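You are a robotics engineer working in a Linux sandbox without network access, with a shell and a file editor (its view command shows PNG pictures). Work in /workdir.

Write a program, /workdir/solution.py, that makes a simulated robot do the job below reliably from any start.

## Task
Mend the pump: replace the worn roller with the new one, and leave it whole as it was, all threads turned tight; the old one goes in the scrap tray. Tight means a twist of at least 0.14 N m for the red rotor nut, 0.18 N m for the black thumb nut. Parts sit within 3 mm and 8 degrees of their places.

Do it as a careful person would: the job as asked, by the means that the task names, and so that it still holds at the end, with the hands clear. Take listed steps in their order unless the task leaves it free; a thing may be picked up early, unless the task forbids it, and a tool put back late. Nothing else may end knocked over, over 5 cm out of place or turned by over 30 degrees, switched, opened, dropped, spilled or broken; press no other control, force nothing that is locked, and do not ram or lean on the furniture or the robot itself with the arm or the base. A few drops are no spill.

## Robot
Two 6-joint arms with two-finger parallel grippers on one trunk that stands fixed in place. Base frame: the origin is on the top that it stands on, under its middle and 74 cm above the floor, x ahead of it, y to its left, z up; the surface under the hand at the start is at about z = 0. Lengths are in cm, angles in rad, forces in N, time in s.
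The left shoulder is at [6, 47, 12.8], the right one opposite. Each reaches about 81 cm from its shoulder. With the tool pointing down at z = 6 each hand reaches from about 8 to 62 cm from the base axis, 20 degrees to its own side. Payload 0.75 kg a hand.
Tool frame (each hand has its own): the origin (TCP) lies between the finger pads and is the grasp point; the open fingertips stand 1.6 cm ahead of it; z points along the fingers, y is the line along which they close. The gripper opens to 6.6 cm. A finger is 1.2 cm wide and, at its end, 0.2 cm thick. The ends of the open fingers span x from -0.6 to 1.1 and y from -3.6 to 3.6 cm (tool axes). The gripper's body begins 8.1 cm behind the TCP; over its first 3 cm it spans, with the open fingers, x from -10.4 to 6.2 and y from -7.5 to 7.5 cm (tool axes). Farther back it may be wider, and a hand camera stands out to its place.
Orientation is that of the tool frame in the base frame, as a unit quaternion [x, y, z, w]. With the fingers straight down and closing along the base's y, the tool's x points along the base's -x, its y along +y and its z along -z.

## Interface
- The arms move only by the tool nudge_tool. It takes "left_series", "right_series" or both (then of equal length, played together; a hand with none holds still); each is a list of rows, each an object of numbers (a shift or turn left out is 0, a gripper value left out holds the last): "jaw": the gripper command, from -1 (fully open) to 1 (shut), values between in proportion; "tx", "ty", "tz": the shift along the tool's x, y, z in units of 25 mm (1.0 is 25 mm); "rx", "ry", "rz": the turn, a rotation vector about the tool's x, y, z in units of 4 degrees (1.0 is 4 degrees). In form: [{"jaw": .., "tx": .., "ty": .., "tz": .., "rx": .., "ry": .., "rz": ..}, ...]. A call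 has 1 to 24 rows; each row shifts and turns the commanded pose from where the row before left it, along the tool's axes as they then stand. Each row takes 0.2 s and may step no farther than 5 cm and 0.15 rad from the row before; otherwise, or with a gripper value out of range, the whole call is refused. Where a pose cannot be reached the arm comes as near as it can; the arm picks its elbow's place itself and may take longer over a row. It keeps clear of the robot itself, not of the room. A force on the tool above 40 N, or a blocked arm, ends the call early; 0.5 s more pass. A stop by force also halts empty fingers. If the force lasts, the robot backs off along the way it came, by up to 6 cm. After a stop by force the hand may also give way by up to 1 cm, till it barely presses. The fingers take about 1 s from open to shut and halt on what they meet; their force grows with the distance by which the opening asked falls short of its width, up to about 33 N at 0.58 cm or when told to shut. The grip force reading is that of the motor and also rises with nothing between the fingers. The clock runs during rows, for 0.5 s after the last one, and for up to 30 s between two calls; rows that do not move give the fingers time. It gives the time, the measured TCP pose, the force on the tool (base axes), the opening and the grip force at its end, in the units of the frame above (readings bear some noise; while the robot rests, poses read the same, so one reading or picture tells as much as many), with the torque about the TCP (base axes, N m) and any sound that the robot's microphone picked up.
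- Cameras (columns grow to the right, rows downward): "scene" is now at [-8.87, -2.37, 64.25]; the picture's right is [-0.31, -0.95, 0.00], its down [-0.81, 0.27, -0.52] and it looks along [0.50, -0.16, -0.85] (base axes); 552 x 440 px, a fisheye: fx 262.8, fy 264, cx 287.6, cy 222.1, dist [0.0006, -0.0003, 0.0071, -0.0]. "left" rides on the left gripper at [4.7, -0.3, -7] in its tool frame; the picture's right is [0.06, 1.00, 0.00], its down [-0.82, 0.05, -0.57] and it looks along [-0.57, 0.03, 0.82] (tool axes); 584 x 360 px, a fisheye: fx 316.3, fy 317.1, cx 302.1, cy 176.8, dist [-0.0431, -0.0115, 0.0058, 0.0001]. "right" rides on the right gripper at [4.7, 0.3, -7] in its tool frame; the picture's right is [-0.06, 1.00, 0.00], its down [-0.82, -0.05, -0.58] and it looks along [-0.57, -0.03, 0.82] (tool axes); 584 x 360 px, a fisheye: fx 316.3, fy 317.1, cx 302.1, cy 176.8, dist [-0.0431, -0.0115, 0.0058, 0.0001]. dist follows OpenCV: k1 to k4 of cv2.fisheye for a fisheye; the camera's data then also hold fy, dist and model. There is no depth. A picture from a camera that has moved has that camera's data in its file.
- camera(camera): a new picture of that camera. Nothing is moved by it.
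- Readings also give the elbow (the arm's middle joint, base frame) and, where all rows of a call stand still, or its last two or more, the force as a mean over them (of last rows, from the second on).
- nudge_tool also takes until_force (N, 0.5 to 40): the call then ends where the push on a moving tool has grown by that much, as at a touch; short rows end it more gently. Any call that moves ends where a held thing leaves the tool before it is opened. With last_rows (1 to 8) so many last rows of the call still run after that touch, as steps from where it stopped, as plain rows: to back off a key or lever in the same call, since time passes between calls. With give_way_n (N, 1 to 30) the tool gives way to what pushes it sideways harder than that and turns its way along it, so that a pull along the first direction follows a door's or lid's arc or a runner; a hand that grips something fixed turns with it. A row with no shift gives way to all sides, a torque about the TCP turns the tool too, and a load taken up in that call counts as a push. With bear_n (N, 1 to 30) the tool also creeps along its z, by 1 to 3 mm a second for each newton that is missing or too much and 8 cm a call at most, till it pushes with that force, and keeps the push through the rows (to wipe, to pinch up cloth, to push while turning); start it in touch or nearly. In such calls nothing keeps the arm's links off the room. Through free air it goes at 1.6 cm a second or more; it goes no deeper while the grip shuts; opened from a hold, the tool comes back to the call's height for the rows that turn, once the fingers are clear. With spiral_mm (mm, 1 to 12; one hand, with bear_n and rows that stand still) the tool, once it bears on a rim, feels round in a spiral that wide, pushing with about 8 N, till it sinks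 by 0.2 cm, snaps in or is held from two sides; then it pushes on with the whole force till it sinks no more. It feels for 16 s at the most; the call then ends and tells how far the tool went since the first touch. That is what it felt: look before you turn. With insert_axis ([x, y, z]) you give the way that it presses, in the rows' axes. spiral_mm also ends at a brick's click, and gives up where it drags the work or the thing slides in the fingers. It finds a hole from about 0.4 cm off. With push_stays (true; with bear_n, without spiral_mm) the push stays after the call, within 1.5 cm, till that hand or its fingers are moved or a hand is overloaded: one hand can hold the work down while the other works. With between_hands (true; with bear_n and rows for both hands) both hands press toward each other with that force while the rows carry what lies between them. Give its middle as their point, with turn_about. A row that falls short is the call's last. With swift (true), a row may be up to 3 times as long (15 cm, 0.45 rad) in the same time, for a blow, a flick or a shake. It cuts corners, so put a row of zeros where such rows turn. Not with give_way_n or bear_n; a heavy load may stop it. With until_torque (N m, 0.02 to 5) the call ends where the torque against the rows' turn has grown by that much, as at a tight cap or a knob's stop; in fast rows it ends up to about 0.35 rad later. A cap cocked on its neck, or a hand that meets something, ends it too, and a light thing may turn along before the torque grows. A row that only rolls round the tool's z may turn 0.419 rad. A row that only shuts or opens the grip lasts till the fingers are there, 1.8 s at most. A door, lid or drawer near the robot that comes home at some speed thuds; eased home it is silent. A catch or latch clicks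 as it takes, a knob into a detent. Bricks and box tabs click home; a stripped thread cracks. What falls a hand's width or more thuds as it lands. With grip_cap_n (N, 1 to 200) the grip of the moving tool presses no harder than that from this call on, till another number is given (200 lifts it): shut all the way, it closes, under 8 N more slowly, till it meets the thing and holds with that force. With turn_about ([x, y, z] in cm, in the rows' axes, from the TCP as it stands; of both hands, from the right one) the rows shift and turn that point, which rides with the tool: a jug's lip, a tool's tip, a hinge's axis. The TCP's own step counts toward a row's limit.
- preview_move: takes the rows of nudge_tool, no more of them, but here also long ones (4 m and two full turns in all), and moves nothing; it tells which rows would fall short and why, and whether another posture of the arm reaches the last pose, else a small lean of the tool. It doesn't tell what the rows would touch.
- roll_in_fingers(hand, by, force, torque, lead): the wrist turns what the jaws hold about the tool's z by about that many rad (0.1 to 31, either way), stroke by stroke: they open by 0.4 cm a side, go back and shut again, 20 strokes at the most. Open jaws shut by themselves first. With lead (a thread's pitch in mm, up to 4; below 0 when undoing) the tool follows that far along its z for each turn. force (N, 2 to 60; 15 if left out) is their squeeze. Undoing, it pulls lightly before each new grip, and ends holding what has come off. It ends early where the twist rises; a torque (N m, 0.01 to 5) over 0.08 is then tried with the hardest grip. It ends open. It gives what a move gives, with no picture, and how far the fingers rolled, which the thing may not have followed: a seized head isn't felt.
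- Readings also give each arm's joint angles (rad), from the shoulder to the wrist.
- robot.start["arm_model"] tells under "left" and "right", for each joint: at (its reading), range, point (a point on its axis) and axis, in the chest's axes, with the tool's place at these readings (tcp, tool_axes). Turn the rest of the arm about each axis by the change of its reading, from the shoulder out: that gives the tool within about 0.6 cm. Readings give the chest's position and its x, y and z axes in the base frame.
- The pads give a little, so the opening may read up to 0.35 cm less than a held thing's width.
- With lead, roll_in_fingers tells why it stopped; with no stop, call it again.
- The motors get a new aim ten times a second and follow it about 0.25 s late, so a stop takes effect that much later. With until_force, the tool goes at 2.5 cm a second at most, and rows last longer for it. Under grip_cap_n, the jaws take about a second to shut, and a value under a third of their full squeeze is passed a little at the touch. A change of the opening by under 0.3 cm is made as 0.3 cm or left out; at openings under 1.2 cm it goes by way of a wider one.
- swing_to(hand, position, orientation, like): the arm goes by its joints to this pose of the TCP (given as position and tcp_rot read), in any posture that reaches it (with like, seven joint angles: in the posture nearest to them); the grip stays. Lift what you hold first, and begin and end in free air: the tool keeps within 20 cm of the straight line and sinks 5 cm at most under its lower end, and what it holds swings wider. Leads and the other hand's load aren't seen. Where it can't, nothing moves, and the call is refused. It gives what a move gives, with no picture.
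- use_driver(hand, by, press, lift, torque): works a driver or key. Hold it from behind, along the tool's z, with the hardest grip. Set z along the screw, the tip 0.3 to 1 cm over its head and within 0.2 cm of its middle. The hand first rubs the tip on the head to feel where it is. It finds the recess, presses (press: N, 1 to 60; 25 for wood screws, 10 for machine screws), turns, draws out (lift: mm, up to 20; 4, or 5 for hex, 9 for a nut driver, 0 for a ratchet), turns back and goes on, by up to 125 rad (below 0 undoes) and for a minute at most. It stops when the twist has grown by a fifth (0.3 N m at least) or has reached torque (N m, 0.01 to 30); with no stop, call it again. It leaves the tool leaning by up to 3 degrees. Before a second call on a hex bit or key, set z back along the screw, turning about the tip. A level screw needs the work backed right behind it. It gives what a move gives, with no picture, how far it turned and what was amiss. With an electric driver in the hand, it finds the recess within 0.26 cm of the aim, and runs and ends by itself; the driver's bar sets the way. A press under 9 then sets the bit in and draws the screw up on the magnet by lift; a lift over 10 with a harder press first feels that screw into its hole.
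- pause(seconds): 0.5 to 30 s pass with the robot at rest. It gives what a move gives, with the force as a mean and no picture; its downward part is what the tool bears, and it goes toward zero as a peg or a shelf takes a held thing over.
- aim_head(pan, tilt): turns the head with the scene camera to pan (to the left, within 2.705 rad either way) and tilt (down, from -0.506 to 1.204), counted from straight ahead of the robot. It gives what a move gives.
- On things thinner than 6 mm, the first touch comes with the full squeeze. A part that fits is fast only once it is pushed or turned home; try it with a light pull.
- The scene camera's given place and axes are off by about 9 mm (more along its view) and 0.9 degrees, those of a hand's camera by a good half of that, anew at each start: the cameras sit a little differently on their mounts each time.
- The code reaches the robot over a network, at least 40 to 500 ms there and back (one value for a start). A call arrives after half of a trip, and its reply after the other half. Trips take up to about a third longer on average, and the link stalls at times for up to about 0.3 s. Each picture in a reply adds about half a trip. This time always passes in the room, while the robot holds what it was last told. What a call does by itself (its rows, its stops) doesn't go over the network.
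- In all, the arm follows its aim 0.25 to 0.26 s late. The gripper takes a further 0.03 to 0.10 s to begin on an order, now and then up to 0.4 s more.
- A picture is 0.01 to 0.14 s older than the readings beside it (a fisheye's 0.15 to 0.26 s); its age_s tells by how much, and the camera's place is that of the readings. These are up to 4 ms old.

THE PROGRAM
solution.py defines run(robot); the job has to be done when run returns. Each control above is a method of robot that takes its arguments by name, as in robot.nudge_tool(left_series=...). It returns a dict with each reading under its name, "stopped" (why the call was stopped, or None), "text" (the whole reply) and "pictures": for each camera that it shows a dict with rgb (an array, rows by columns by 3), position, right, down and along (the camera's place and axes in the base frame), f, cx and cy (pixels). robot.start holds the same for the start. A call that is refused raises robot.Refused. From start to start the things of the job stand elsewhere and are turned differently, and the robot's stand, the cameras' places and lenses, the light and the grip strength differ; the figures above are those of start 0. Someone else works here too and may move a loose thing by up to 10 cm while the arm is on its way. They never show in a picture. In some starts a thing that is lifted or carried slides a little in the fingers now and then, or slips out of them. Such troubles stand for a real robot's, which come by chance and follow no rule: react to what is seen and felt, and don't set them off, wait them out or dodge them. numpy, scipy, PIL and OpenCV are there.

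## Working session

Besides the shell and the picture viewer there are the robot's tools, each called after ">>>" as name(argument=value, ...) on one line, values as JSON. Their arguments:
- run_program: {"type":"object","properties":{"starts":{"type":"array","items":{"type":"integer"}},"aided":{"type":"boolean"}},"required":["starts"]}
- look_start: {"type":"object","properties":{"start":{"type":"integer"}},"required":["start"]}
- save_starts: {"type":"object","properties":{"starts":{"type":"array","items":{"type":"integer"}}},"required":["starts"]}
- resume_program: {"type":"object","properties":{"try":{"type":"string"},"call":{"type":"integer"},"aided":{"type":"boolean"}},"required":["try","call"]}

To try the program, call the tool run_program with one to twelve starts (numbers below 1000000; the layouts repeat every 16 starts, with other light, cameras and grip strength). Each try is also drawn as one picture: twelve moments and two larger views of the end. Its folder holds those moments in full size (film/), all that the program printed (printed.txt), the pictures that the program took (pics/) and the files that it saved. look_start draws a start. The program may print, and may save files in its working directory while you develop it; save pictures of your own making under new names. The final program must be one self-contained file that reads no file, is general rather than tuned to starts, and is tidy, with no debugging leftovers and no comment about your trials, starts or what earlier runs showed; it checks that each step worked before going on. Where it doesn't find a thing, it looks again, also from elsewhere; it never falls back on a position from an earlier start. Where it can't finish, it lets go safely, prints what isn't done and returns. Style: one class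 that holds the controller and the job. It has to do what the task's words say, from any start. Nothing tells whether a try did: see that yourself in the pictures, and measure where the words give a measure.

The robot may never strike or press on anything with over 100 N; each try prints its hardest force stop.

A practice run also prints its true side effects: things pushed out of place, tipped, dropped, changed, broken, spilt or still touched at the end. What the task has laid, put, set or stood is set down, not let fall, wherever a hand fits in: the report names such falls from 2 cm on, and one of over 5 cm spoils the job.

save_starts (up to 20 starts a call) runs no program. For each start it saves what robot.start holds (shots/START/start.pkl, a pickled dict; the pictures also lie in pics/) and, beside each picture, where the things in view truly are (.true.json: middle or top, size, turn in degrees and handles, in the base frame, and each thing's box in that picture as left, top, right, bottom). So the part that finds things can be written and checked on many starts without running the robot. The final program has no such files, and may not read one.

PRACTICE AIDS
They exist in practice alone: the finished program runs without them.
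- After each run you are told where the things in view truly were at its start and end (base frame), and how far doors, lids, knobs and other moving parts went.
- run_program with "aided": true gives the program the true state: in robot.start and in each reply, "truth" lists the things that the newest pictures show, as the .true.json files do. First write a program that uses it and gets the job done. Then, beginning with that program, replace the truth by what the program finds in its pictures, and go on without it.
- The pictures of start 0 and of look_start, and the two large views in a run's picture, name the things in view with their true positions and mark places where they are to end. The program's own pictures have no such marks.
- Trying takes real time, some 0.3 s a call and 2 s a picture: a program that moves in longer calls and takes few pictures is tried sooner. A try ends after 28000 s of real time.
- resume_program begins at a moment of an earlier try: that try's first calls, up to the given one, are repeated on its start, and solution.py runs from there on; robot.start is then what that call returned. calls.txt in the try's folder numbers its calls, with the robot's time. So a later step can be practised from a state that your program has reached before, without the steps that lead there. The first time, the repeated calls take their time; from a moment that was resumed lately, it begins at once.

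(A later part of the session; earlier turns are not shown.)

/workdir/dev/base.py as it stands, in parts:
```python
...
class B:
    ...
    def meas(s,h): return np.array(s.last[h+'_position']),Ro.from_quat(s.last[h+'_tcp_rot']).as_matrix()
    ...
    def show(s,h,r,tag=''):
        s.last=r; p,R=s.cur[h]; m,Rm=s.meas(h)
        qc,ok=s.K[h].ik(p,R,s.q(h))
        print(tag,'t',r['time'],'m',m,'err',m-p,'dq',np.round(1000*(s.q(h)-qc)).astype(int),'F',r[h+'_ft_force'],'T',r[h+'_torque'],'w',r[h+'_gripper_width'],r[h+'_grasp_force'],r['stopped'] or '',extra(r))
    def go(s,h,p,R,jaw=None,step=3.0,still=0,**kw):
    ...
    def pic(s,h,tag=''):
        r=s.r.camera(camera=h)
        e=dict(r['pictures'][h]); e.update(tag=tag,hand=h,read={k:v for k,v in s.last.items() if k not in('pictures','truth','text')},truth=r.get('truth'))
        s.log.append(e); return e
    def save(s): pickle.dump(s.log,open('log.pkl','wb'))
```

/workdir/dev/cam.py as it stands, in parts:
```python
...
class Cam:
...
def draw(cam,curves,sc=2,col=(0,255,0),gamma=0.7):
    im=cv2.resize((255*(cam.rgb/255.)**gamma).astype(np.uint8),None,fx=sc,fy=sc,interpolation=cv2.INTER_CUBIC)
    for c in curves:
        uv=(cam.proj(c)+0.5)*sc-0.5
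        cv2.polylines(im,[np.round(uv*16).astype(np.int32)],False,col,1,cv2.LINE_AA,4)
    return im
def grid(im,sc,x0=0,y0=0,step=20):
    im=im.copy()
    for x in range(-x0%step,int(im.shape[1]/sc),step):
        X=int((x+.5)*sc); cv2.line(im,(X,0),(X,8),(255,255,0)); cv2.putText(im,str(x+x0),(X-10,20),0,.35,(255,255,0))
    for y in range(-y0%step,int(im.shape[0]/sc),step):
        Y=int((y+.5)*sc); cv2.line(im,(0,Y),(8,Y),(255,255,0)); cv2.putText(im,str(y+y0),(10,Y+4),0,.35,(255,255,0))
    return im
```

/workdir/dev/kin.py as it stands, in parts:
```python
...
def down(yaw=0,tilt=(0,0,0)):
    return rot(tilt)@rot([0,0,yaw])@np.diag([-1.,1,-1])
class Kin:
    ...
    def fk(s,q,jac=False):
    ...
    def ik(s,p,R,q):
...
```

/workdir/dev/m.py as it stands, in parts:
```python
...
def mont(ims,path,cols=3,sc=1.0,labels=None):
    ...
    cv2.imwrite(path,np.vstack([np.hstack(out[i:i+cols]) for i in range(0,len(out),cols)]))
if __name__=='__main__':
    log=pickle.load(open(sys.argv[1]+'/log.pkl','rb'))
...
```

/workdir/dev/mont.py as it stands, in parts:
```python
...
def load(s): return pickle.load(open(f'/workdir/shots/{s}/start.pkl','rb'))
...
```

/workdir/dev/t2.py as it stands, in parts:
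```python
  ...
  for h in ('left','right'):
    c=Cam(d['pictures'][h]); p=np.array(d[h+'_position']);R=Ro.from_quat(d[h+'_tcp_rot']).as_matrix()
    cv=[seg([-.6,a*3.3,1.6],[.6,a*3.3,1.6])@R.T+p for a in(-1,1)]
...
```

View /workdir/view/a.png

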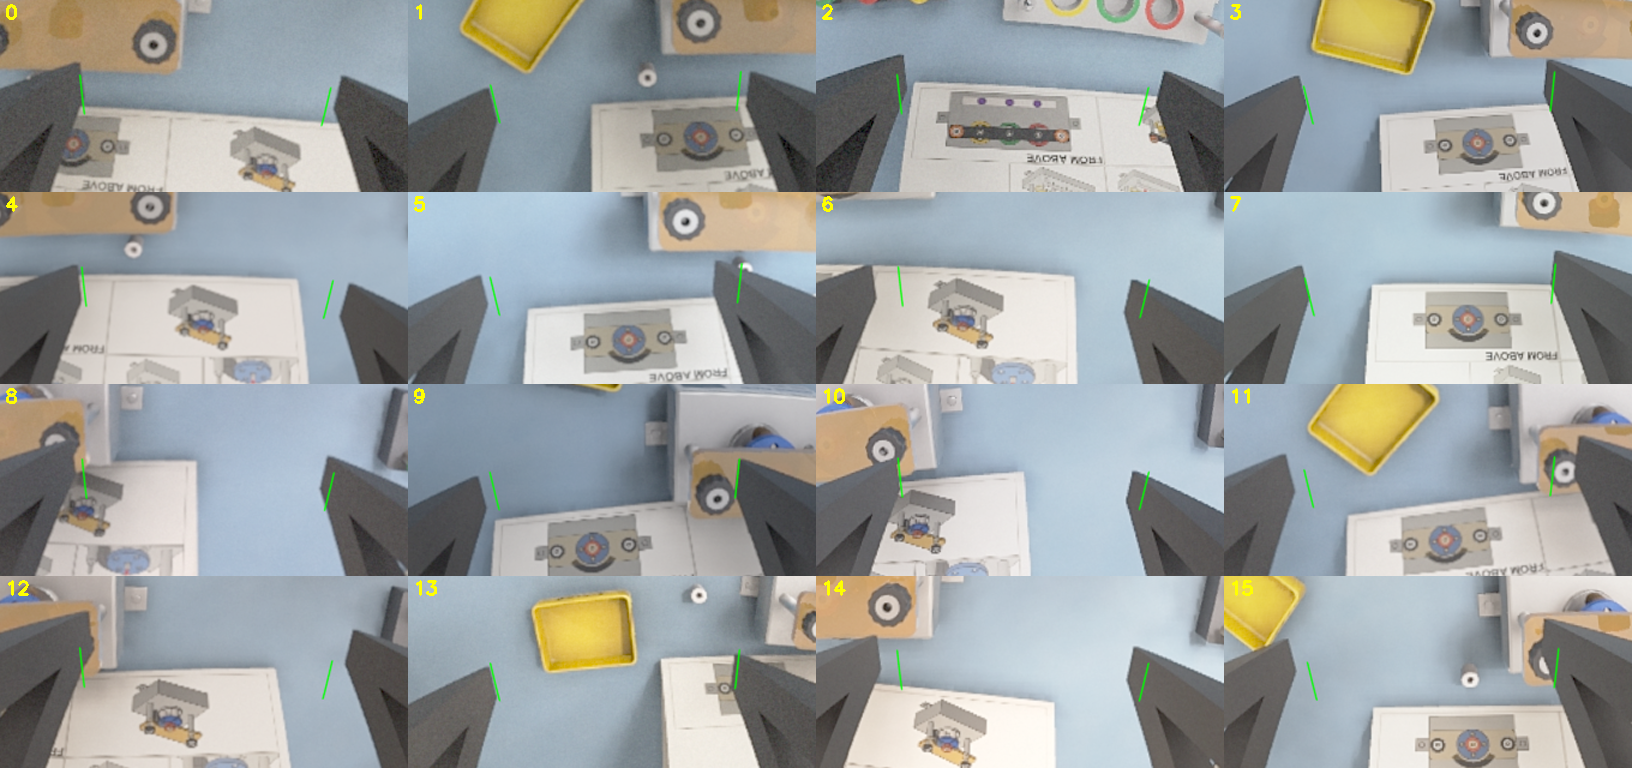

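```bash
cd /workdir; cat > dev/e3.py <<'E'
def run(robot):
    b=B(robot); s=robot.start
    T={t['name']:t for t in s['truth']}
    c=np.array(T['amber pump guard']['centre']); x,y=c[:2]
    rng=np.random.default_rng(1)
    steps=[]
    for h,sg in (('left',1),('right',-1)):
        b.go(h,[25,sg*32,28],down())
    for h,sg in (('left',1),('right',-1)):
        b.go(h,[x-8,y+sg*10,24],down())
        for j in (-1,0,-.5,.5,-1):
            b.go(h,[x-8,y+sg*10,24],down(),jaw=j); b.pic(h,'jaw')
        n=0
        while n<32:
            p=np.array([x+rng.uniform(-12,2),y+sg*rng.uniform(-5,12),rng.uniform(19,25)])
            tl=0.25 if n%2 else 0
            R=down(rng.uniform(-1.3,1.3) if n>10 else 0,(rng.uniform(-tl,tl),rng.uniform(-tl,tl),0))
            q,ok=b.K[h].ik(p,R,b.K[h].q0)
            if not ok or q[2]<0.6: continue
            t=p+R@[4.7,0,-7]; d=(np.array([x,y,10])-t)@R; 
            if not(-0.1<np.arctan2(-d[0],d[2])<0.9 and abs(d[1]/d[2])<0.35 and np.arctan2(-d[0],d[2])>0.2): continue
            b.go(h,p,R,still=2); b.pic(h); n+=1
        p=np.array([x-3,y+sg*3,19]);R=down()
        b.go(h,p,R); q0,ok=b.K[h].ik(p,R,b.q(h))
        for j in range(6):
            q=q0.copy()
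            for a in [30,0,-30,-20,-10,0,10,15,20,30,20,10,0]:
                q[j]=q0[j]+a/1000
                b.go(h,*b.K[h].fk(q)); steps.append((h,j,q.copy(),b.q(h),b.meas(h)))
                if a in(30,-30,0) and h=='left': b.pic(h,f'step{j}_{a}')
        b.go(h,[x-8,y+sg*10,24],down())
        b.go(h,[25,sg*32,28],down())
    b.save(); pickle.dump(steps,open('steps.pkl','wb'))
E
cat dev/kin.py dev/base.py dev/e3.py > solution.py
```

```text
(no output)
```

>>> run_program(starts=[14,7], aided=true)

```text
start 14: the program ran to its end; ended at 380 s after 350 calls; force stops 0; side effects: none; picture: runs/004_start14/film.png
truly, at the start (base frame, cm): steel rotor middle [34.7, -2.0, 7.3], turned -90.0 degrees; roller middle [45.1, 2.3, 1.1], turned -150.0 degrees; blue rotor disc middle [34.7, -2.0, 8.9], turned -90.0 degrees; amber pump guard middle [34.7, -2.0, 11.7], turned -90.0 degrees; black thumb nut middle [34.7, 4.0, 13.0], turned -90.0 degrees; black thumb nut middle [34.7, -8.0, 13.0], turned -90.0 degrees; worn roller middle [32.8, -2.0, 7.3], turned -90.0 degrees; scrap tray top [39.1, -19.8, 0.4], turned 19.0 degrees; scrap tray middle [39.1, -19.8, 1.4], turned 19.0 degrees; filling nozzle middle [32.2, 35.2, 3.4], turned 90.0 degrees; green piston middle [37.2, 35.2, 4.0], turned 90.0 degrees; leaflet middle [58.6, -2.0, 13.3], turned -90.0 degrees; filling nozzle middle [32.2, 40.0, 3.4], turned 90.0 degrees; red piston middle [37.2, 40.0, 4.0], turned 90.0 degrees; yellow pump cylinder middle [-2.3, -18.5, 2.8], turned -86.0 degrees; grey parts block middle [34.7, 40.0, 1.4], turned -90.0 degrees
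truly, at the end (base frame, cm): steel rotor middle [34.7, -2.0, 7.3], turned -90.0 degrees; roller middle [34.7, -3.9, 7.3], turned -90.0 degrees; blue rotor disc middle [34.7, -2.0, 8.9], turned -90.0 degrees; amber pump guard middle [34.7, -2.0, 11.7], turned -90.0 degrees; black thumb nut middle [34.7, 4.0, 13.0], turned -90.0 degrees; black thumb nut middle [34.7, -8.0, 13.0], turned -90.0 degrees; worn roller middle [32.8, -2.0, 7.3], turned -90.0 degrees; scrap tray top [39.1, -19.8, 0.4], turned 19.0 degrees; filling nozzle middle [32.2, 35.2, 3.4], turned 90.0 degrees; filling nozzle middle [32.2, 40.0, 3.4], turned 90.0 degrees; green piston middle [37.2, 35.2, 4.0], turned 90.0 degrees; red piston middle [37.2, 40.0, 4.0], turned 90.0 degrees; filling nozzle middle [32.2, 44.8, 3.4], turned 90.0 degrees; purple nozzle cap middle [24.7, 40.0, 0.8], turned 90.0 degrees; yellow piston middle [37.2, 44.8, 4.0], turned 90.0 degrees; grey parts block middle [34.7, 40.0, 1.4], turned -90.0 degrees
18.37] err [ 0.163  0.371 -0.639] dq [ 3 17 -7 -4 -8  4] F [3.5, 6.1, 1.5] T [0.24, -0.16, -0.01] w 6.6 0.0  
 t 361.2 m [31.47 -5.25 18.41] err [-0.022  0.091 -0.594] dq [ 3 17 -9 -4  8  4] F [-4.5, -8.0, -5.7] T [0.09, -0.18, -0.02] w 6.6 0.0  
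 t 362.2 m [31.58 -5.14 18.44] err [-0.016  0.03  -0.561] dq [ 3 17 -9 -6 12  4] F [-0.1, 0.2, 0.7] T [-0.24, 0.12, -0.04] w 6.6 0.1  
 t 363.2 m [31.65 -5.02 18.46] err [-0.05 -0.02 -0.54] dq [  3  17 -10  -6  16   4] F [-3.2, -4.3, -2.8] T [-0.19, 0.14, 0.02] w 6.6 0.0  
 t 364.2 m [31.81 -4.76 18.47] err [ 0.11  0.24 -0.53] dq [  3  15 -10  -6   1  -2] F [5.2, 8.4, 4.3] T [-0.17, 0.1, 0.0] w 6.6 0.1  
 t 365.2 m [31.82 -4.79 18.46] err [ 0.12  0.21 -0.54] dq [ 3 15 -9 -6  1  7] F [1.1, 1.7, -1.3] T [0.26, -0.06, 0.02] w 6.6 0.1  
 t 366.2 m [31.81 -4.79 18.47] err [ 0.11  0.21 -0.53] dq [ 3 15 -9 -6  1 11] F [4.6, 7.4, 3.2] T [-0.22, 0.05, 0.01] w 6.6 0.1  
 t 367.2 m [31.81 -4.8  18.46] err [ 0.11  0.2  -0.54] dq [ 3 15 -9 -6  1 -1] F [4.7, 7.7, 2.7] T [-0.18, 0.03, 0.02] w 6.6 0.1  
 t 368.2 m [31.8  -4.8  18.46] err [ 0.1   0.2  -0.54] dq [ 3 15 -9 -6  1 -4] F [4.6, 6.0, 3.1] T [-0.2, 0.06, 0.06] w 6.6 0.1  
 t 369.1 m [31.8  -4.81 18.45] err [ 0.1   0.19 -0.55] dq [ 3 15 -7 -6  1 -3] F [4.9, 6.7, 2.8] T [-0.16, 0.03, 0.03] w 6.6 0.0  
 t 370.1 m [31.79 -4.81 18.45] err [ 0.09  0.19 -0.55] dq [ 3 15 -7 -6  1 -5] F [4.6, 6.0, 1.6] T [-0.15, 0.08, -0.01] w 6.6 0.1  
 t 371.1 m [31.78 -4.81 18.44] err [ 0.08  0.19 -0.56] dq [ 3 15 -7 -6  1 -3] F [4.1, 6.1, 2.7] T [-0.17, 0.05, -0.01] w 6.6 0.0  
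 t 372.1 m [31.77 -4.86 18.44] err [ 0.07  0.14 -0.56] dq [ 3 14 -5 -6 -1 -1] F [4.1, 7.0, 3.0] T [-0.19, 0.06, 0.02] w 6.6 0.1  
 t 373.1 m [31.76 -4.86 18.43] err [ 0.06  0.14 -0.57] dq [ 3 14 -5 -6 -1 -4] F [3.7, 6.9, 3.8] T [-0.11, 0.02, 0.01] w 6.6 0.1  
 t 374.1 m [31.76 -4.87 18.43] err [ 0.06  0.13 -0.57] dq [ 3 14 -5 -6 -1  6] F [3.8, 5.5, 2.8] T [-0.16, 0.05, -0.01] w 6.6 0.1  
 t 375.1 m [31.75 -4.87 18.43] err [ 0.05  0.13 -0.57] dq [ 3 14 -5 -6 -1  7] F [4.0, 6.9, 2.6] T [-0.19, 0.05, -0.02] w 6.6 0.0  
 t 376.1 m [31.75 -4.88 18.43] err [ 0.05  0.12 -0.57] dq [ 3 14 -3 -6 -1  2] F [1.4, 1.8, -0.4] T [-0.09, 0.02, -0.04] w 6.6 0.1  
 t 377.7 m [ 27.09 -11.46  23.05] err [ 0.39  0.54 -0.95] dq [  1  30 -10  -6 -10  -3] F [6.5, 9.4, 3.0] T [0.21, -0.17, 0.03] w 6.6 0.0  
 t 379.9 m [ 25.3  -31.53  27.76] err [ 0.3   0.47 -0.24] dq [  9  14  -4  -3 -13   8] F [5.3, 4.4, 4.0] T [0.15, -0.22, -0.02] w 6.6 0.0

start 7: the program ran to its end; ended at 333 s after 350 calls; force stops 0; side effects: none; picture: runs/004_start7/film.png
truly, at the start (base frame, cm): steel rotor middle [34.7, 3.0, 7.3], turned -90.0 degrees; roller middle [42.0, -8.1, 1.1], turned 91.0 degrees; blue rotor disc middle [34.7, 3.0, 8.9], turned -90.0 degrees; amber pump guard middle [34.7, 3.0, 11.7], turned -90.0 degrees; black thumb nut middle [34.7, 9.0, 13.0], turned -90.0 degrees; black thumb nut middle [34.7, -3.0, 13.0], turned -90.0 degrees; worn roller middle [32.8, 3.0, 7.3], turned -90.0 degrees; scrap tray top [29.5, -30.0, 0.4], turned 42.0 degrees; scrap tray middle [29.5, -30.0, 1.4], turned 42.0 degrees; leaflet middle [56.6, 1.3, 13.3], turned -94.0 degrees; filling nozzle middle [32.2, 40.2, 3.4], turned 90.0 degrees; green piston middle [37.2, 40.2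, 4.0], turned 90.0 degrees; filling nozzle middle [32.2, 45.0, 3.4], turned 90.0 degrees; red piston middle [37.2, 45.0, 4.0], turned 90.0 degrees; yellow pump cylinder middle [-2.3, -13.5, 2.8], turned -86.0 degrees; grey parts block middle [34.7, 45.0, 1.4], turned -90.0 degrees
truly, at the end (base frame, cm): steel rotor middle [34.7, 3.0, 7.3], turned -90.0 degrees; roller middle [42.0, -8.1, 1.1], turned 91.0 degrees; roller middle [34.7, 1.1, 7.3], turned -90.0 degrees; blue rotor disc middle [34.7, 3.0, 8.9], turned -90.0 degrees; amber pump guard middle [34.7, 3.0, 11.7], turned -90.0 degrees; black thumb nut middle [34.7, 9.0, 13.0], turned -90.0 degrees; black thumb nut middle [34.7, -3.0, 13.0], turned -90.0 degrees; worn roller middle [32.8, 3.0, 7.3], turned -90.0 degrees; scrap tray top [29.5, -30.0, 0.4], turned 42.0 degrees; filling nozzle middle [32.2, 40.2, 3.4], turned 90.0 degrees; scrap tray middle [29.5, -30.0, 1.4], turned 42.0 degrees; green piston middle [37.2, 40.2, 4.0], turned 90.0 degrees; filling nozzle middle [32.2, 45.0, 3.4], turned 90.0 degrees; red piston middle [37.2, 45.0, 4.0], turned 90.0 degrees; purple nozzle cap middle [24.7, 45.0, 0.8], turned 90.0 degrees; filling nozzle middle [32.2, 49.8, 3.4], turned 90.0 degrees
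.5] T [0.22, -0.07, 0.04] w 6.6 0.1  
 t 315.1 m [31.58 -0.21 18.03] err [ 0.072  0.141 -0.974] dq [  0  25 -13   4   6  -2] F [6.5, 12.2, 4.7] T [-0.21, 0.07, 0.01] w 6.6 0.1  
 t 316.0 m [31.71 -0.16 17.98] err [ 0.106  0.015 -1.021] dq [  0  25 -11  -1   9  -2] F [6.5, 9.4, 3.4] T [-0.15, 0.1, 0.03] w 6.6 0.1  
 t 316.9 m [31.73  0.09 18.13] err [ 0.03  0.09 -0.87] dq [  0  25 -15   4  10  -2] F [4.3, 8.5, 3.6] T [-0.22, 0.1, 0.01] w 6.6 0.0  
 t 317.8 m [31.75  0.11 18.64] err [ 0.05  0.11 -0.36] dq [ -2  23 -30   4  19  -7] F [2.8, 5.5, 2.5] T [-0.16, 0.08, 0.03] w 6.6 0.1  
 t 318.7 m [31.78  0.14 18.29] err [ 0.08  0.14 -0.71] dq [ -2  23 -20   4  10   0] F [5.9, 11.8, 4.6] T [-0.17, 0.1, -0.03] w 6.6 0.1  
 t 319.5 m [31.78  0.14 18.29] err [ 0.08  0.14 -0.71] dq [ -2  23 -18   4  10   5] F [3.4, 5.9, 2.5] T [-0.06, 0.02, 0.01] w 6.6 0.1  
 t 320.4 m [31.78  0.13 18.29] err [ 0.08  0.13 -0.71] dq [ -2  23 -18   4  10  -3] F [3.9, 6.9, 3.0] T [-0.08, 0.03, 0.06] w 6.6 0.1  
 t 321.3 m [31.78  0.13 18.3 ] err [ 0.08  0.13 -0.7 ] dq [ -2  23 -18   4  10  -6] F [3.2, 7.2, 2.4] T [-0.05, 0.06, 0.0] w 6.6 0.1  
 t 322.2 m [31.78  0.13 18.3 ] err [ 0.08  0.13 -0.7 ] dq [ -2  23 -18   4   9  -9] F [4.4, 6.5, 3.0] T [-0.06, 0.06, 0.03] w 6.6 0.1  
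 t 323.1 m [31.78  0.12 18.3 ] err [ 0.08  0.12 -0.7 ] dq [ -2  23 -18   4   9  -1] F [4.3, 7.0, 2.5] T [-0.06, 0.06, -0.01] w 6.6 0.1  
 t 324.0 m [31.78  0.12 18.31] err [ 0.08  0.12 -0.69] dq [ -2  21 -16   4   9  -5] F [3.2, 8.4, 2.8] T [-0.06, 0.06, 0.04] w 6.6 0.0  
 t 324.9 m [31.78  0.11 18.31] err [ 0.08  0.11 -0.69] dq [ -2  21 -16   4   9  -4] F [3.5, 7.5, 1.4] T [-0.07, 0.04, 0.02] w 6.6 0.0  
 t 325.8 m [31.78  0.11 18.32] err [ 0.08  0.11 -0.68] dq [ -2  21 -16   4   9  -9] F [3.9, 7.0, 1.8] T [-0.08, 0.02, 0.02] w 6.6 0.1  
 t 326.7 m [31.78  0.11 18.32] err [ 0.08  0.11 -0.68] dq [ -2  21 -16   4   9  -1] F [3.8, 6.4, 2.0] T [-0.07, 0.01, -0.02] w 6.6 0.0  
 t 327.6 m [31.78  0.1  18.32] err [ 0.08  0.1  -0.68] dq [ -2  21 -16   4   9   2] F [3.6, 6.1, 2.8] T [-0.03, 0.01, -0.03] w 6.6 0.0  
 t 328.5 m [31.78  0.1  18.2 ] err [ 0.08  0.1  -0.8 ] dq [ -2  21 -11   4   5   2] F [4.9, 7.3, 1.3] T [-0.06, 0.04, -0.01] w 6.6 0.1  
 t 329.9 m [26.97 -6.67 23.12] err [ 0.27  0.33 -0.88] dq [ -4  31 -18   4  10  -5] F [6.6, 12.7, 4.9] T [-0.16, 0.07, 0.04] w 6.6 0.0  
 t 332.5 m [ 25.28 -31.78  27.69] err [ 0.28  0.22 -0.31] dq [ -7   9   4   9 -11  -7] F [5.1, 5.4, 4.1] T [0.09, -0.17, -0.03] w 6.6 0.1
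```

```bash
cd /workdir/dev; cat > t3.py <<'E'
from kin import *
for run in ('004_start14','004_start7'):
    st=pickle.load(open(f'../runs/{run}/steps.pkl','rb'))
    for h in ('left','right'):
        for j in range(6):
            S=[x for x in st if x[0]==h and x[1]==j]
            q0=S[1][2][j]
            print(run,h[0],j,' '.join(f'{1000*(x[3][j]-q0):4.0f}' for x in S))
print('cmd              ',' '.join(f'{a:4d}' for a in [30,0,-30,-20,-10,0,10,15,20,30,20,10,0]))
E
python3 t3.py
```

```text
004_start14 l 0   26    4  -26  -21  -12   -3    7   12   18   28   23   14    4
004_start14 l 1   16   18   11    9    9    7    9   14   16   34   32   32   32
004_start14 l 2   15   -1  -41  -18  -24  -13    6    6   13   29   18    3    3
004_start14 l 3   25    2  -25  -25  -15   -4    2   11   11   29   20   11    4
004_start14 l 4   24    2  -17  -23  -17   -5    9    9   30   23   24   21   10
004_start14 l 5   25    7  -24  -19  -14   -7    9    9   14   25   26   16    9
004_start14 r 0   30    9  -24  -15  -10    1   13   18   20   29   25   18    6
004_start14 r 1   21   22   12    8    7    7    7    7   14   26   26   26   26
004_start14 r 2   19    2  -30  -30  -19  -16   -7    7    7   18   19   12    7
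004_start14 r 3   18   -1  -31  -31  -18   -6    4    4   15   16   16    8   -1
004_start14 r 4   27   11  -20  -22  -17   -1    8   11   20   22   28   22   16
004_start14 r 5   28    7  -19  -21  -14   -3    5   12   19   26   26   17    2
004_start7 l 0   27    5  -27  -23  -13   -4    7   12   17   27   22   14    3
004_start7 l 1   20   20   -2   -9   -9   -9   -4    3   13   20   27   27   27
004_start7 l 2   21   16  -14  -19  -10   -9    5   16   18   21   23   12    9
004_start7 l 3   23   -1  -29  -24  -18   -6    1    6   11   23   15    4   -4
004_start7 l 4   23    7  -17  -17  -12    5    9   12   18   19   26   14    7
004_start7 l 5   21    4  -24  -24  -17   -8    6   13   13   27   21   15    1
004_start7 r 0   28   -0  -28  -25  -12   -5    7   10   14   26   23   10    2
004_start7 r 1   23   25   23   23   21   21   21   25   27   30   37   35   37
004_start7 r 2   -9  -23  -69  -51  -53  -20   -8   -6   13   10   -4   -6  -36
004_start7 r 3   30    6  -22  -22  -13   -4    8   11   18   27   20   13    4
004_start7 r 4   43   24   -4   -9   -7   -2   12   14   26   38   26   19   10
004_start7 r 5   23    0  -25  -23  -16   -9    9   10   16   21   19   12    2
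cmd                 30    0  -30  -20  -10    0   10   15   20   30   20   10    0
```

```bash
cd /workdir/dev; cat > t4.py <<'E'
from cam import *; from m import mont
log=pickle.load(open('../runs/003_start0/log.pkl','rb'))
def crop(i,x0,y0,w,h,sc=4): return grid(draw(Cam(dict(log[i],rgb=log[i]['rgb'][y0:y0+h,x0:x0+w])),[],sc,gamma=.6),sc,x0,y0)
mont([crop(4,230,30,200,160),crop(13,200,190,200,160),crop(12,190,170,200,160),crop(17,220,160,200,160)],'../view/a.png',2,1)
E
python3 t4.py
```

```text
(no output)
```

View /workdir/view/a.png

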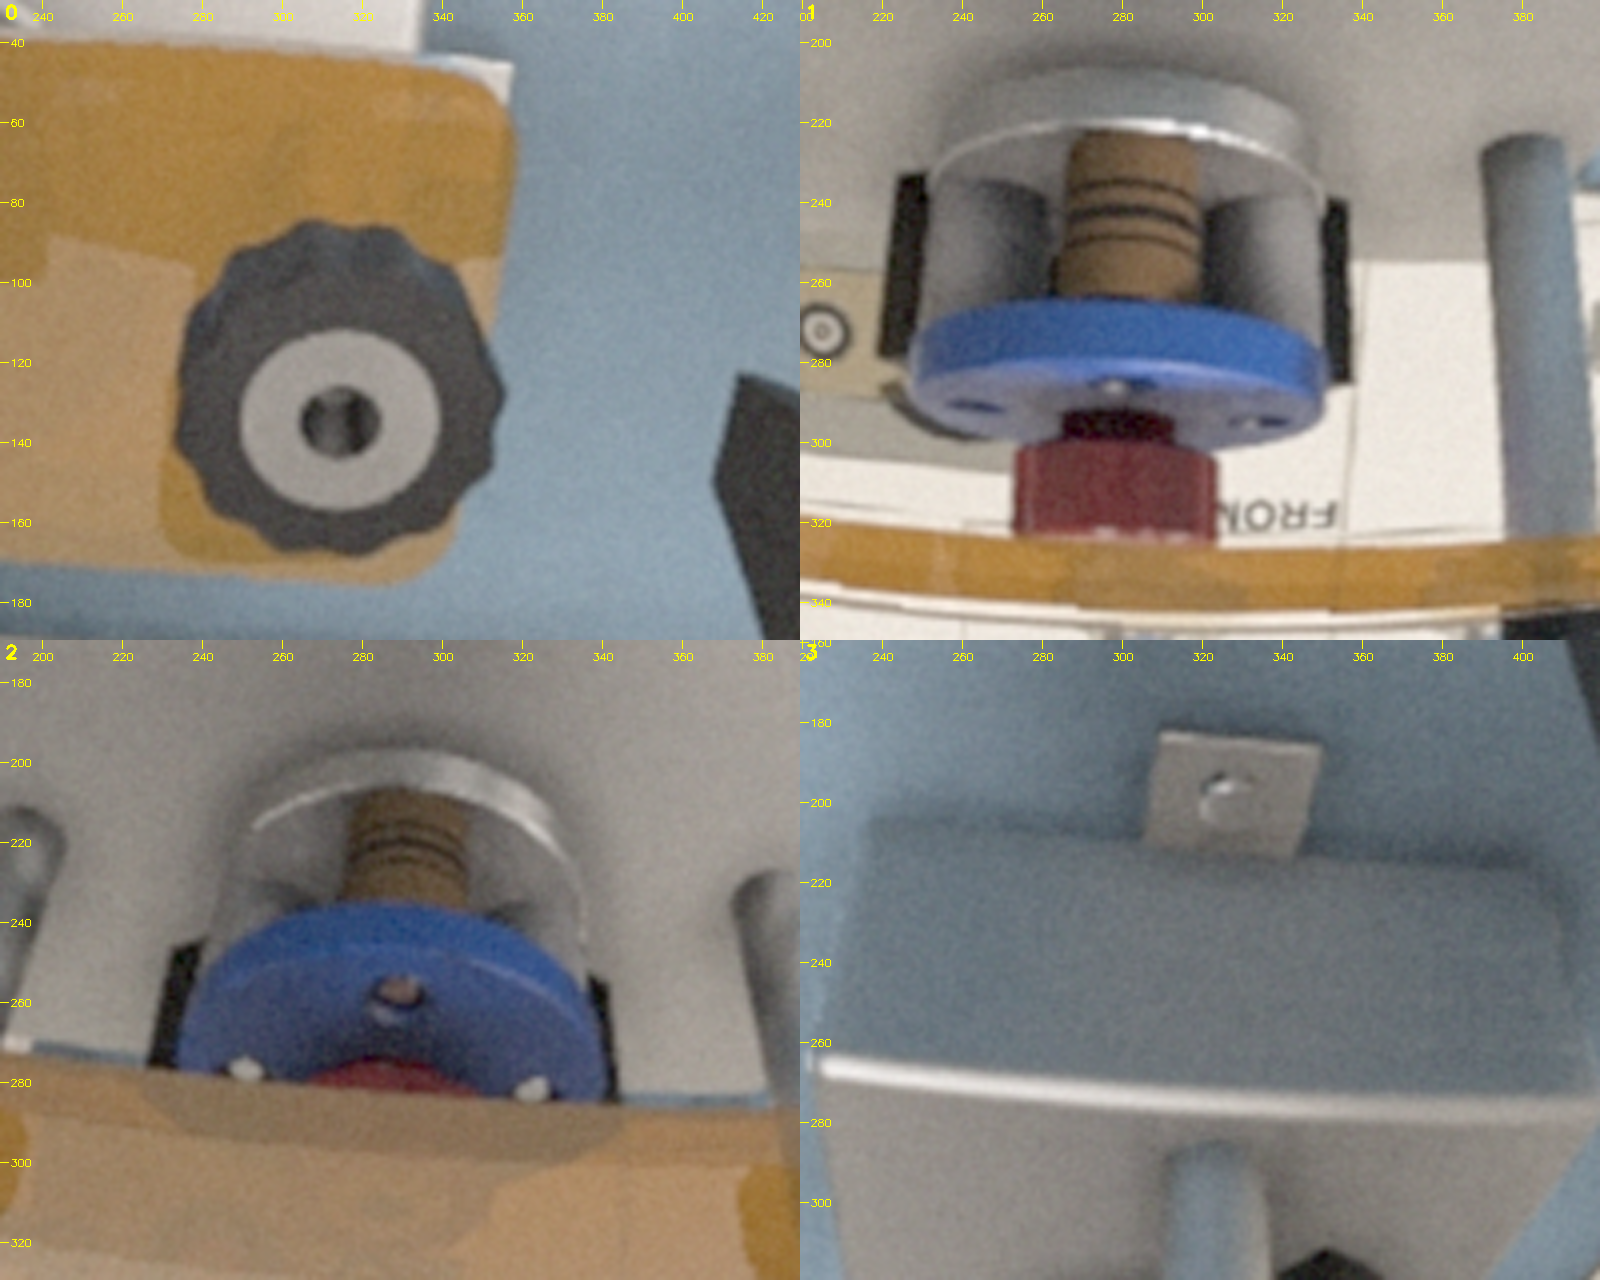

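```bash
cd /workdir/dev; cat > trk.py <<'E'
import numpy as np, cv2, pickle
from scipy.spatial.transform import Rotation as Ro
np.set_printoptions(precision=3,suppress=True,linewidth=200)
def rot(v): return cv2.Rodrigues(np.asarray(v,float))[0]
def rotvec(R): return Ro.from_matrix(R).as_rotvec()
def pose(p=(0,0,0),R=None):
    T=np.eye(4); T[:3,3]=p
    if R is not None: T[:3,:3]=R
    return T
def twist(x): return pose(x[:3],rot(x[3:]))
def untwist(T): return np.r_[T[:3,3],rotvec(T[:3,:3])]
def inv(T): return pose(-T[:3,:3].T@T[:3,3],T[:3,:3].T)
def app(T,P): return np.asarray(P,float)@T[:3,:3].T+T[:3,3]
def view_of(p):
    R=Ro.from_matrix(np.array([p['right'],p['down'],p['along']]).T).as_matrix()
    return dict(rgb=p['rgb'],img=cv2.GaussianBlur(p['rgb'].astype(np.float32),(0,0),0.7),T=pose(p['position'],R),f=np.array([p['f'],p['fy']]),c=np.array([p['cx'],p['cy']]),k=np.array(p['dist']))
def project(v,X):
    r=np.hypot(X[...,0],X[...,1]); th=np.arctan2(r,X[...,2]); t2=th*th; k=v['k']
    d=th*(1+t2*(k[0]+t2*(k[1]+t2*(k[2]+t2*k[3]))))
    return X[...,:2]*(d/np.maximum(r,1e-9))[...,None]*v['f']+v['c']
def rays(v,uv):
    m=(np.asarray(uv,float)-v['c'])/v['f']; d=np.linalg.norm(m,axis=-1); th=d.copy(); k=v['k']
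    for i in range(8):
        t2=th*th; th=d/(1+t2*(k[0]+t2*(k[1]+t2*(k[2]+t2*k[3]))))
    return np.concatenate([m*(np.sin(th)/np.maximum(d,1e-9))[...,None],np.cos(th)[...,None]],-1)
def sample(img,uv):
    uv=np.asarray(uv,np.float32); sh=uv.shape[:-1]; u=uv.reshape(sh[0],-1,2)
    return cv2.remap(img,u[...,0],u[...,1],cv2.INTER_LINEAR,borderMode=cv2.BORDER_REPLICATE).reshape(sh+img.shape[2:])
def cue(kind,c):
    r,g,b=c[...,0],c[...,1],c[...,2]; s=r+g+b+30
    if kind=='amber': return 3*(r-b)/s
    if kind=='steel': return 8*(r-b)/s
    if kind=='blue': return 4*(b-0.5*r-0.5*g)/s
    if kind=='red': return 3*(r-g)/s
    if kind=='light': return np.log(s)
    if kind=='dark': return -np.log(s)
def outline(hx,hy,r,n):
    """points and outward normals of a rounded rectangle (circle when hx=hy=r)"""
    if hx==r and hy==r:
        a=np.arange(n)*2*np.pi/n; N=np.c_[np.cos(a),np.sin(a)]; return r*N,N
    P=[];N=[]
    for s in(-1,1):
        t=np.linspace(-1,1,n[0]); P.append(np.c_[t*(hx-r),0*t+s*hy]); N.append(np.c_[0*t,0*t+s])
        t=np.linspace(-1,1,n[1]); P.append(np.c_[0*t+s*hx,t*(hy-r)]); N.append(np.c_[0*t+s,0*t])
        for s2 in(-1,1):
            a=np.array([.5,1.07]); nn=np.c_[s*np.cos(a),s2*np.sin(a)]; P.append(nn*r+[s*(hx-r),s2*(hy-r)]); N.append(nn)
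    return np.vstack(P),np.vstack(N)
def prism(cx,cy,hx,hy,r,z0,z1,kind,n,w=1,bevel=0): return dict(c=np.array([cx,cy]),h=np.array([hx,hy]),r=r,z=(z0,z1),kind=kind,n=n,w=w,bevel=bevel)
def cyl(cx,cy,r,z0,z1,kind,n=24,w=1,bevel=0): return prism(cx,cy,r,r,r,z0,z1,kind,n,w,bevel)
def hides(s,eye,P):
    """whether solid s lies between eye and each of P"""
    d=P-eye; dz=np.where(np.abs(d[:,2])<1e-6,1e-6,d[:,2]); m=0.03
    if s['z'][1]-s['z'][0]<2*m: return np.zeros(len(P),bool)
    t0=(s['z'][0]+m-eye[2])/dz; t1=(s['z'][1]-m-eye[2])/dz
    lo=np.clip(np.minimum(t0,t1),0,1); hi=np.clip(np.maximum(t0,t1),0,1)
    t=lo[:,None]+(hi-lo)[:,None]*np.linspace(0,1,12)
    q=np.abs(eye[:2]+t[...,None]*d[:,None,:2]-s['c'])-(s['h']-s['r'])
    return (hi>lo)&((np.linalg.norm(np.maximum(q,0),axis=-1)-s['r']).min(1)<0.1)
def edges(solids,eye):
    """silhouette samples: points, a step along the edge, a step outward, cue, weight, visible"""
    out=[]
    for s in solids:
        if not s['kind']: continue
        p,n=outline(*s['h'],s['r'],s['n']); p=p+s['c']
        facing=((eye[:2]-p)*n).sum(1)>0
        z=np.where(facing,s['z'][0],s['z'][1])
        P=np.c_[p,z]; N=np.c_[n,0*z]; T=np.c_[-n[:,1],n[:,0],0*z]
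        S=np.cross(T,P-eye); S/=np.linalg.norm(S,axis=1)[:,None]
        D=N+np.c_[0*n,np.where(facing,-1,1)]
        S*=np.sign((S*D).sum(1))[:,None]
        P=P+s['bevel']*(S-D)*(~facing if s['z'][0]==0 else 1+0*z)[:,None]
        vis=np.ones(len(P),bool)
        for o in solids:
            if o is not s: vis&=~hides(o,eye,P)
        if s['kind']=='steel': vis&=~facing
        out.append((P,T,S,[s['kind']]*len(P),np.full(len(P),float(s['w'])),vis))
    return dict(zip('P T S kind w vis'.split(),[np.concatenate(x) for x in zip(*out)]))
def lay(v,E,M):
    """M: model->camera. pixel places and outward normals"""
    uv=project(v,app(M,E['P'])); t=project(v,app(M,E['P']+0.01*E['T']))-uv; o=project(v,app(M,E['P']+0.01*E['S']))-uv
    n=np.c_[t[:,1],-t[:,0]]; n/=np.linalg.norm(n,axis=1)[:,None]+1e-12; n*=np.sign((n*o).sum(1))[:,None]
    H,W=v['rgb'].shape[:2]
    ok=E['vis']&(uv[:,0]>4)&(uv[:,0]<W-5)&(uv[:,1]>4)&(uv[:,1]<H-5)
    if 'mask' in v: ok&=sample(v['mask'],uv[:,None])[:,0]==0
    return uv,n,ok
def seek(v,uv,n,kind,R):
    s=np.arange(-R-3,R+3.1,0.5); t=np.c_[-n[:,1],n[:,0]]
    base=uv[:,None]+s[None,:,None]*n[:,None]
    c=sum(sample(v['img'],base+a*t[:,None]) for a in(-1.2,0,1.2))/3
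    g=np.linalg.norm(c[:,2:]-c[:,:-2],axis=-1)[:,4:-4]
    q=np.zeros(c.shape[:2])
    for k in set(kind): q[kind==k]=cue(k,c[kind==k])
    dq=q[:,:-10]-q[:,10:]
    s=s[5:-5]
    peak=(g[:,1:-1]>=g[:,:-2])&(g[:,1:-1]>g[:,2:])&(dq[:,1:-1]>0.15)
    score=peak*np.minimum(dq[:,1:-1],0.8)*np.sqrt(g[:,1:-1])*np.exp(-0.5*(s[1:-1]/(0.7*R))**2)
    i=score.argmax(1)+1; k=np.arange(len(uv)); a,b,d=g[k,i-1],g[k,i],g[k,i+1]
    return s[i]+0.25*(a-d)/np.minimum(a-2*b+d,-1e-6),score.max(1)>0
def coarse(v,solids,M,span=60):
    E=edges(solids,inv(M)[:3,3]); uv=project(v,app(M,E['P']))
    _,n,_=lay(v,E,M); ok=E['vis']
    g=np.arange(-span,span+1,2.); sh=np.stack(np.meshgrid(g,g),-1).reshape(-1,2); tot=0
    for k in set(E['kind'][ok]):
        m=ok&(E['kind']==k); q=cv2.GaussianBlur(cue(k,v['img']).astype(np.float32),(0,0),2)
        a=uv[m][:,None]+sh
        tot=tot+(E['w'][m][:,None]*np.clip(sample(q,a-3*n[m][:,None])-sample(q,a+3*n[m][:,None]),0,0.5)).sum(0)
    d=sh[tot.argmax()]; c=uv[ok].mean(0); a,b=rays(v,c),rays(v,c+d)
    return pose(R=rot(np.cross(a,b)))@M
def fit(v,solids,M,sig=(1,1,1,.1,.1,.1),reach=(10,6,4,3,2),M0=None):
    M0=M if M0 is None else M0
    for R in reach:
        E=edges(solids,inv(M)[:3,3]); uv,n,ok=lay(v,E,M)
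        if ok.sum()<10: return M,dict(n=0,frac=0,rms=9)
        off,found=seek(v,uv[ok],n[ok],E['kind'][ok],R)
        idx=np.flatnonzero(ok)[found]; tgt=uv[idx]+off[found,None]*n[idx]; n=n[idx]; P=E['P'][idx]
        for it in range(4):
            X=app(M,P); u=project(v,X); r=((tgt-u)*n).sum(1)
            G=np.stack([((project(v,X+d)-u)*n).sum(1)/1e-4 for d in np.eye(3)*1e-4],1)
            J=np.c_[G,np.cross(X,G)]
            w=E['w'][idx]/(1+(r/max(0.5,R/4))**2)**2
            Wp=np.diag(1/np.array(sig)**2); x0=untwist(M0@inv(M))
            Hs=J.T@(w[:,None]*J)
            M=twist(np.linalg.solve(Hs+Wp,J.T@(w*r)+Wp@x0))@M
    good=np.abs(r)<1
    return M,dict(n=good.sum(),frac=good.sum()/ok.sum(),rms=np.sqrt(np.mean(r[good]**2)),idx=idx,tgt=tgt,nrm=n,r=r,H=Hs,E=E,uv=uv,ok=ok)
def show(v,info,sc=1.5):
    im=cv2.resize((255*(v['rgb']/255.)**.7).astype(np.uint8),None,fx=sc,fy=sc,interpolation=cv2.INTER_CUBIC)
    if 'uv' not in info: return im
    for u in info['uv'][info['ok']]: cv2.circle(im,tuple(np.round(((u+.5)*sc-.5)*16).astype(int)),16,(255,0,0),-1,cv2.LINE_AA,4)
    for i,r in zip(info['idx'],info['r']):
        if abs(r)<1: cv2.circle(im,tuple(np.round(((info['uv'][i]+.5)*sc-.5)*16).astype(int)),20,(0,255,0),-1,cv2.LINE_AA,4)
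    return im
E
cat > t5.py <<'E'
from trk import *; from m import mont
import sys
from scipy.optimize import least_squares
G=dict(bx=5.5,by=7.5,bz=5.0,gx=2.7,gy=7.5,gr=.8,g0=11.3,g1=12.1,nr=.8,hr=.3,dr=2.7,d0=8.5,bx0=0.,gb=0.03)
def model(G):
    m=[prism(G['bx0'],0,G['bx'],G['by'],.25,0,G['bz'],'steel',(16,20),.5,.25),prism(0,0,G['gx'],G['gy'],G['gr'],G['g0'],G['g1'],'amber',(8,30),1,G['gb']),cyl(0,0,G['dr'],G['d0'],9.3,'blue',40),cyl(0,0,1.3,9.3,11.1,None),cyl(0,0,2.8,5.4,6.2,None)]
    for y in(-6,6): m+=[cyl(0,y,1.4,12.1,13.9,None),cyl(0,y,G['nr'],13.9,13.9,'light'),cyl(0,y,G['hr'],13.9,13.9,'dark',12,.5),cyl(0,y,.6,5,11.3,None)]
    return m
def fmask(log,h):
    a=np.array([e['rgb'].max(2) for e in log if e['hand']==h and e['read'][h+'_gripper_width']>6.5])
    m=(np.percentile(a,70,axis=0)<75).astype(np.uint8)
    return cv2.dilate(m,np.ones((9,9),np.uint8))
def load(run,c):
    log=pickle.load(open(f'../runs/{run}/log.pkl','rb')); out=[]
    masks={h:fmask(log,h) for h in set(e['hand'] for e in log)}
    for e in log:
        h=e['hand']
        if e['read'][h+'_gripper_width']<6.5: continue
        v=view_of(e); v['mask']=masks[h]; v['e']=e; v['run']=run; v['c0']=c
        M=inv(v['T'])@pose(c+[0]); M=coarse(v,model(G),M); v['M'],v['info']=fit(v,model(G),M); out.append(v)
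    return out
if __name__=='__main__':
    V=load('004_start14',[34.7,-2])+load('004_start7',[34.7,3])+load('003_start0',[29.7,3])
    print(np.round([v['info']['frac'] for v in V],2))
    for rnd in range(4):
        keys=list(G); Hs=np.zeros((len(keys),)*2); g=np.zeros(len(keys))
        for v in V:
            i=v['info']
            if i['frac']<0.5 or i['n']<60 or v['e']['tag'].startswith('step'): continue
            M=v['M']; eye=inv(M)[:3,3]
            def res(G,M): return ((i['tgt']-project(v,app(M,edges(model(G),eye)['P'][i['idx']])))*i['nrm']).sum(1)
            r=res(G,M); P=edges(model(G),eye)['P'][i['idx']]
            A=np.stack([(r-res(dict(G,**{k:G[k]+1e-3}),M))/1e-3 for k in keys],1)
            B=np.stack([(r-((i['tgt']-project(v,app(twist(d)@M,P)))*i['nrm']).sum(1))/1e-5 for d in np.eye(6)*1e-5],1)
            w=1/(1+(r/1)**2); A=A*w[:,None];B=B*w[:,None];r=r*w
            A=A-B@np.linalg.lstsq(B,A,rcond=None)[0]; Hs+=A.T@A; g+=A.T@r
        d=np.linalg.solve(Hs+np.eye(len(keys))*100,g)
        for k,x in zip(keys,d): G[k]+=x
        print({k:round(float(x),3) for k,x in G.items()})
        for v in V: v['M'],v['info']=fit(v,model(G),v['M'],reach=(5,3,2))
    print(np.round([v['info']['frac'] for v in V],2), np.median([v['info']['rms'] for v in V]))
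    pickle.dump([{k:x for k,x in v.items() if k in('M','T','run','c0')}|dict(e={k:x for k,x in v['e'].items() if k!='rgb'},H=v['info'].get('H'),frac=v['info']['frac'],n=v['info']['n']) for v in V],open('poses.pkl','wb'))
    idx=[3,16,25,70,110,190]
    mont([show(V[i],V[i]['info']) for i in idx],'../view/a.png',2,1,idx)
E
time python3 t5.py
```

```text
[0.77 0.79 0.87 0.82 0.82 0.87 0.83 0.88 0.8  0.78 0.84 0.83 0.83 0.81 0.8  0.78 0.87 0.83 0.56 0.81 0.92 0.47 0.83 0.9  0.81 0.89 0.94 0.87 0.44 0.62 0.88 0.88 0.81 0.91 0.73 0.77 0.82 0.8  0.72
 0.76 0.8  0.81 0.8  0.8  0.76 0.76 0.73 0.78 0.79 0.77 0.72 0.74 0.76 0.79 0.79 0.79 0.79 0.78 0.75 0.78 0.84 0.8  0.76 0.82 0.79 0.8  0.78 0.78 0.8  0.82 0.86 0.86 0.87 0.82 0.83 0.87 0.86 0.89
 0.93 0.84 0.98 0.9  0.93 0.91 0.88 0.86 0.82 0.81 0.84 0.88 0.88 0.87 0.88 0.75 0.74 0.85 0.91 0.82 0.82 0.8  0.82 0.87 0.88 0.9  0.73 0.73 0.76 0.62 0.73 0.82 0.84 0.84 0.84 0.8  0.79 0.89 0.83
 0.61 0.82 0.92 0.78 0.86 0.85 0.87 0.8  0.62 0.9  0.82 0.92 0.86 0.9  0.75 0.89 0.85 0.86 0.83 0.87 0.89 0.77 0.66 0.8  0.73 0.8  0.64 0.68 0.69 0.73 0.69 0.67 0.67 0.65 0.58 0.64 0.64 0.63 0.61
 0.76 0.65 0.61 0.65 0.63 0.65 0.66 0.64 0.67 0.65 0.65 0.64 0.65 0.66 0.64 0.64 0.76 0.66 0.84 0.84 0.89 0.89 0.85 0.9  0.9  0.79 0.82 0.86 0.8  0.84 0.83 0.94 0.85 0.91 0.83 0.89 0.87 0.84 0.83
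 0.79 0.89 0.89 0.92 0.85 0.91 0.91 0.92 0.8  0.87 0.84 0.85 0.89 0.84 0.79 0.68 0.98 0.92 0.83 0.75 0.88 0.83 0.84 0.72 0.7  0.71 0.66 0.65 0.69 0.81]
{'bx': 5.484, 'by': 7.491, 'bz': 4.927, 'gx': 2.688, 'gy': 7.489, 'gr': 0.812, 'g0': 11.289, 'g1': 12.085, 'nr': 0.802, 'hr': 0.311, 'dr': 2.744, 'd0': 8.443, 'bx0': -0.021, 'gb': -0.018}
{'bx': 5.479, 'by': 7.466, 'bz': 4.9, 'gx': 2.683, 'gy': 7.485, 'gr': 0.815, 'g0': 11.292, 'g1': 12.071, 'nr': 0.802, 'hr': 0.313, 'dr': 2.761, 'd0': 8.425, 'bx0': -0.029, 'gb': -0.049}
{'bx': 5.471, 'by': 7.443, 'bz': 4.902, 'gx': 2.68, 'gy': 7.482, 'gr': 0.815, 'g0': 11.299, 'g1': 12.061, 'nr': 0.801, 'hr': 0.313, 'dr': 2.765, 'd0': 8.415, 'bx0': -0.027, 'gb': -0.07}
{'bx': 5.464, 'by': 7.43, 'bz': 4.908, 'gx': 2.678, 'gy': 7.481, 'gr': 0.814, 'g0': 11.307, 'g1': 12.052, 'nr': 0.801, 'hr': 0.313, 'dr': 2.767, 'd0': 8.415, 'bx0': -0.025, 'gb': -0.087}
[0.8  0.82 0.9  0.88 0.85 0.94 0.93 0.96 0.84 0.88 0.93 0.9  0.93 0.89 0.87 0.76 0.93 0.86 0.61 0.88 0.99 0.48 0.86 0.97 0.84 0.92 0.98 0.88 0.82 0.72 0.92 0.91 0.88 0.93 0.79 0.89 0.89 0.89 0.81
 0.86 0.88 0.88 0.89 0.91 0.89 0.88 0.86 0.88 0.9  0.89 0.8  0.85 0.87 0.88 0.88 0.92 0.88 0.89 0.87 0.87 0.89 0.9  0.89 0.9  0.9  0.9  0.89 0.89 0.89 0.88 0.95 0.9  0.88 0.9  0.91 0.91 0.93 0.91
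 0.94 0.9  0.97 0.93 0.96 0.93 0.91 0.89 0.9  0.9  0.9  0.93 0.95 0.89 0.9  0.83 0.91 0.91 0.97 0.91 0.88 0.89 0.89 0.96 0.93 0.97 0.76 0.72 0.83 0.6  0.86 0.87 0.9  0.92 0.96 0.91 0.88 0.97 0.89
 0.63 0.93 0.93 0.87 0.93 0.86 0.9  0.89 0.87 0.96 0.88 0.94 0.88 0.95 0.77 0.96 0.92 0.88 0.9  0.92 0.96 0.91 0.8  0.88 0.85 0.92 0.79 0.78 0.87 0.89 0.87 0.8  0.76 0.77 0.75 0.78 0.78 0.78 0.75
 0.88 0.86 0.76 0.76 0.79 0.87 0.81 0.77 0.79 0.78 0.78 0.76 0.77 0.78 0.79 0.76 0.87 0.79 0.89 0.92 0.97 0.89 0.95 0.94 0.96 0.82 0.9  0.97 0.87 0.92 0.89 0.94 0.89 0.94 0.91 0.91 0.9  0.88 0.9
 0.9  0.92 0.93 0.93 0.92 0.93 0.93 0.95 0.85 0.86 0.86 0.92 0.91 0.96 0.88 0.77 0.95 0.89 0.86 0.82 0.9  0.88 0.97 0.89 0.77 0.69 0.68 0.65 0.78 0.81] 0.23208266696157898
real	1m34.611s
user	1m31.272s
sys	0m1.722s
```

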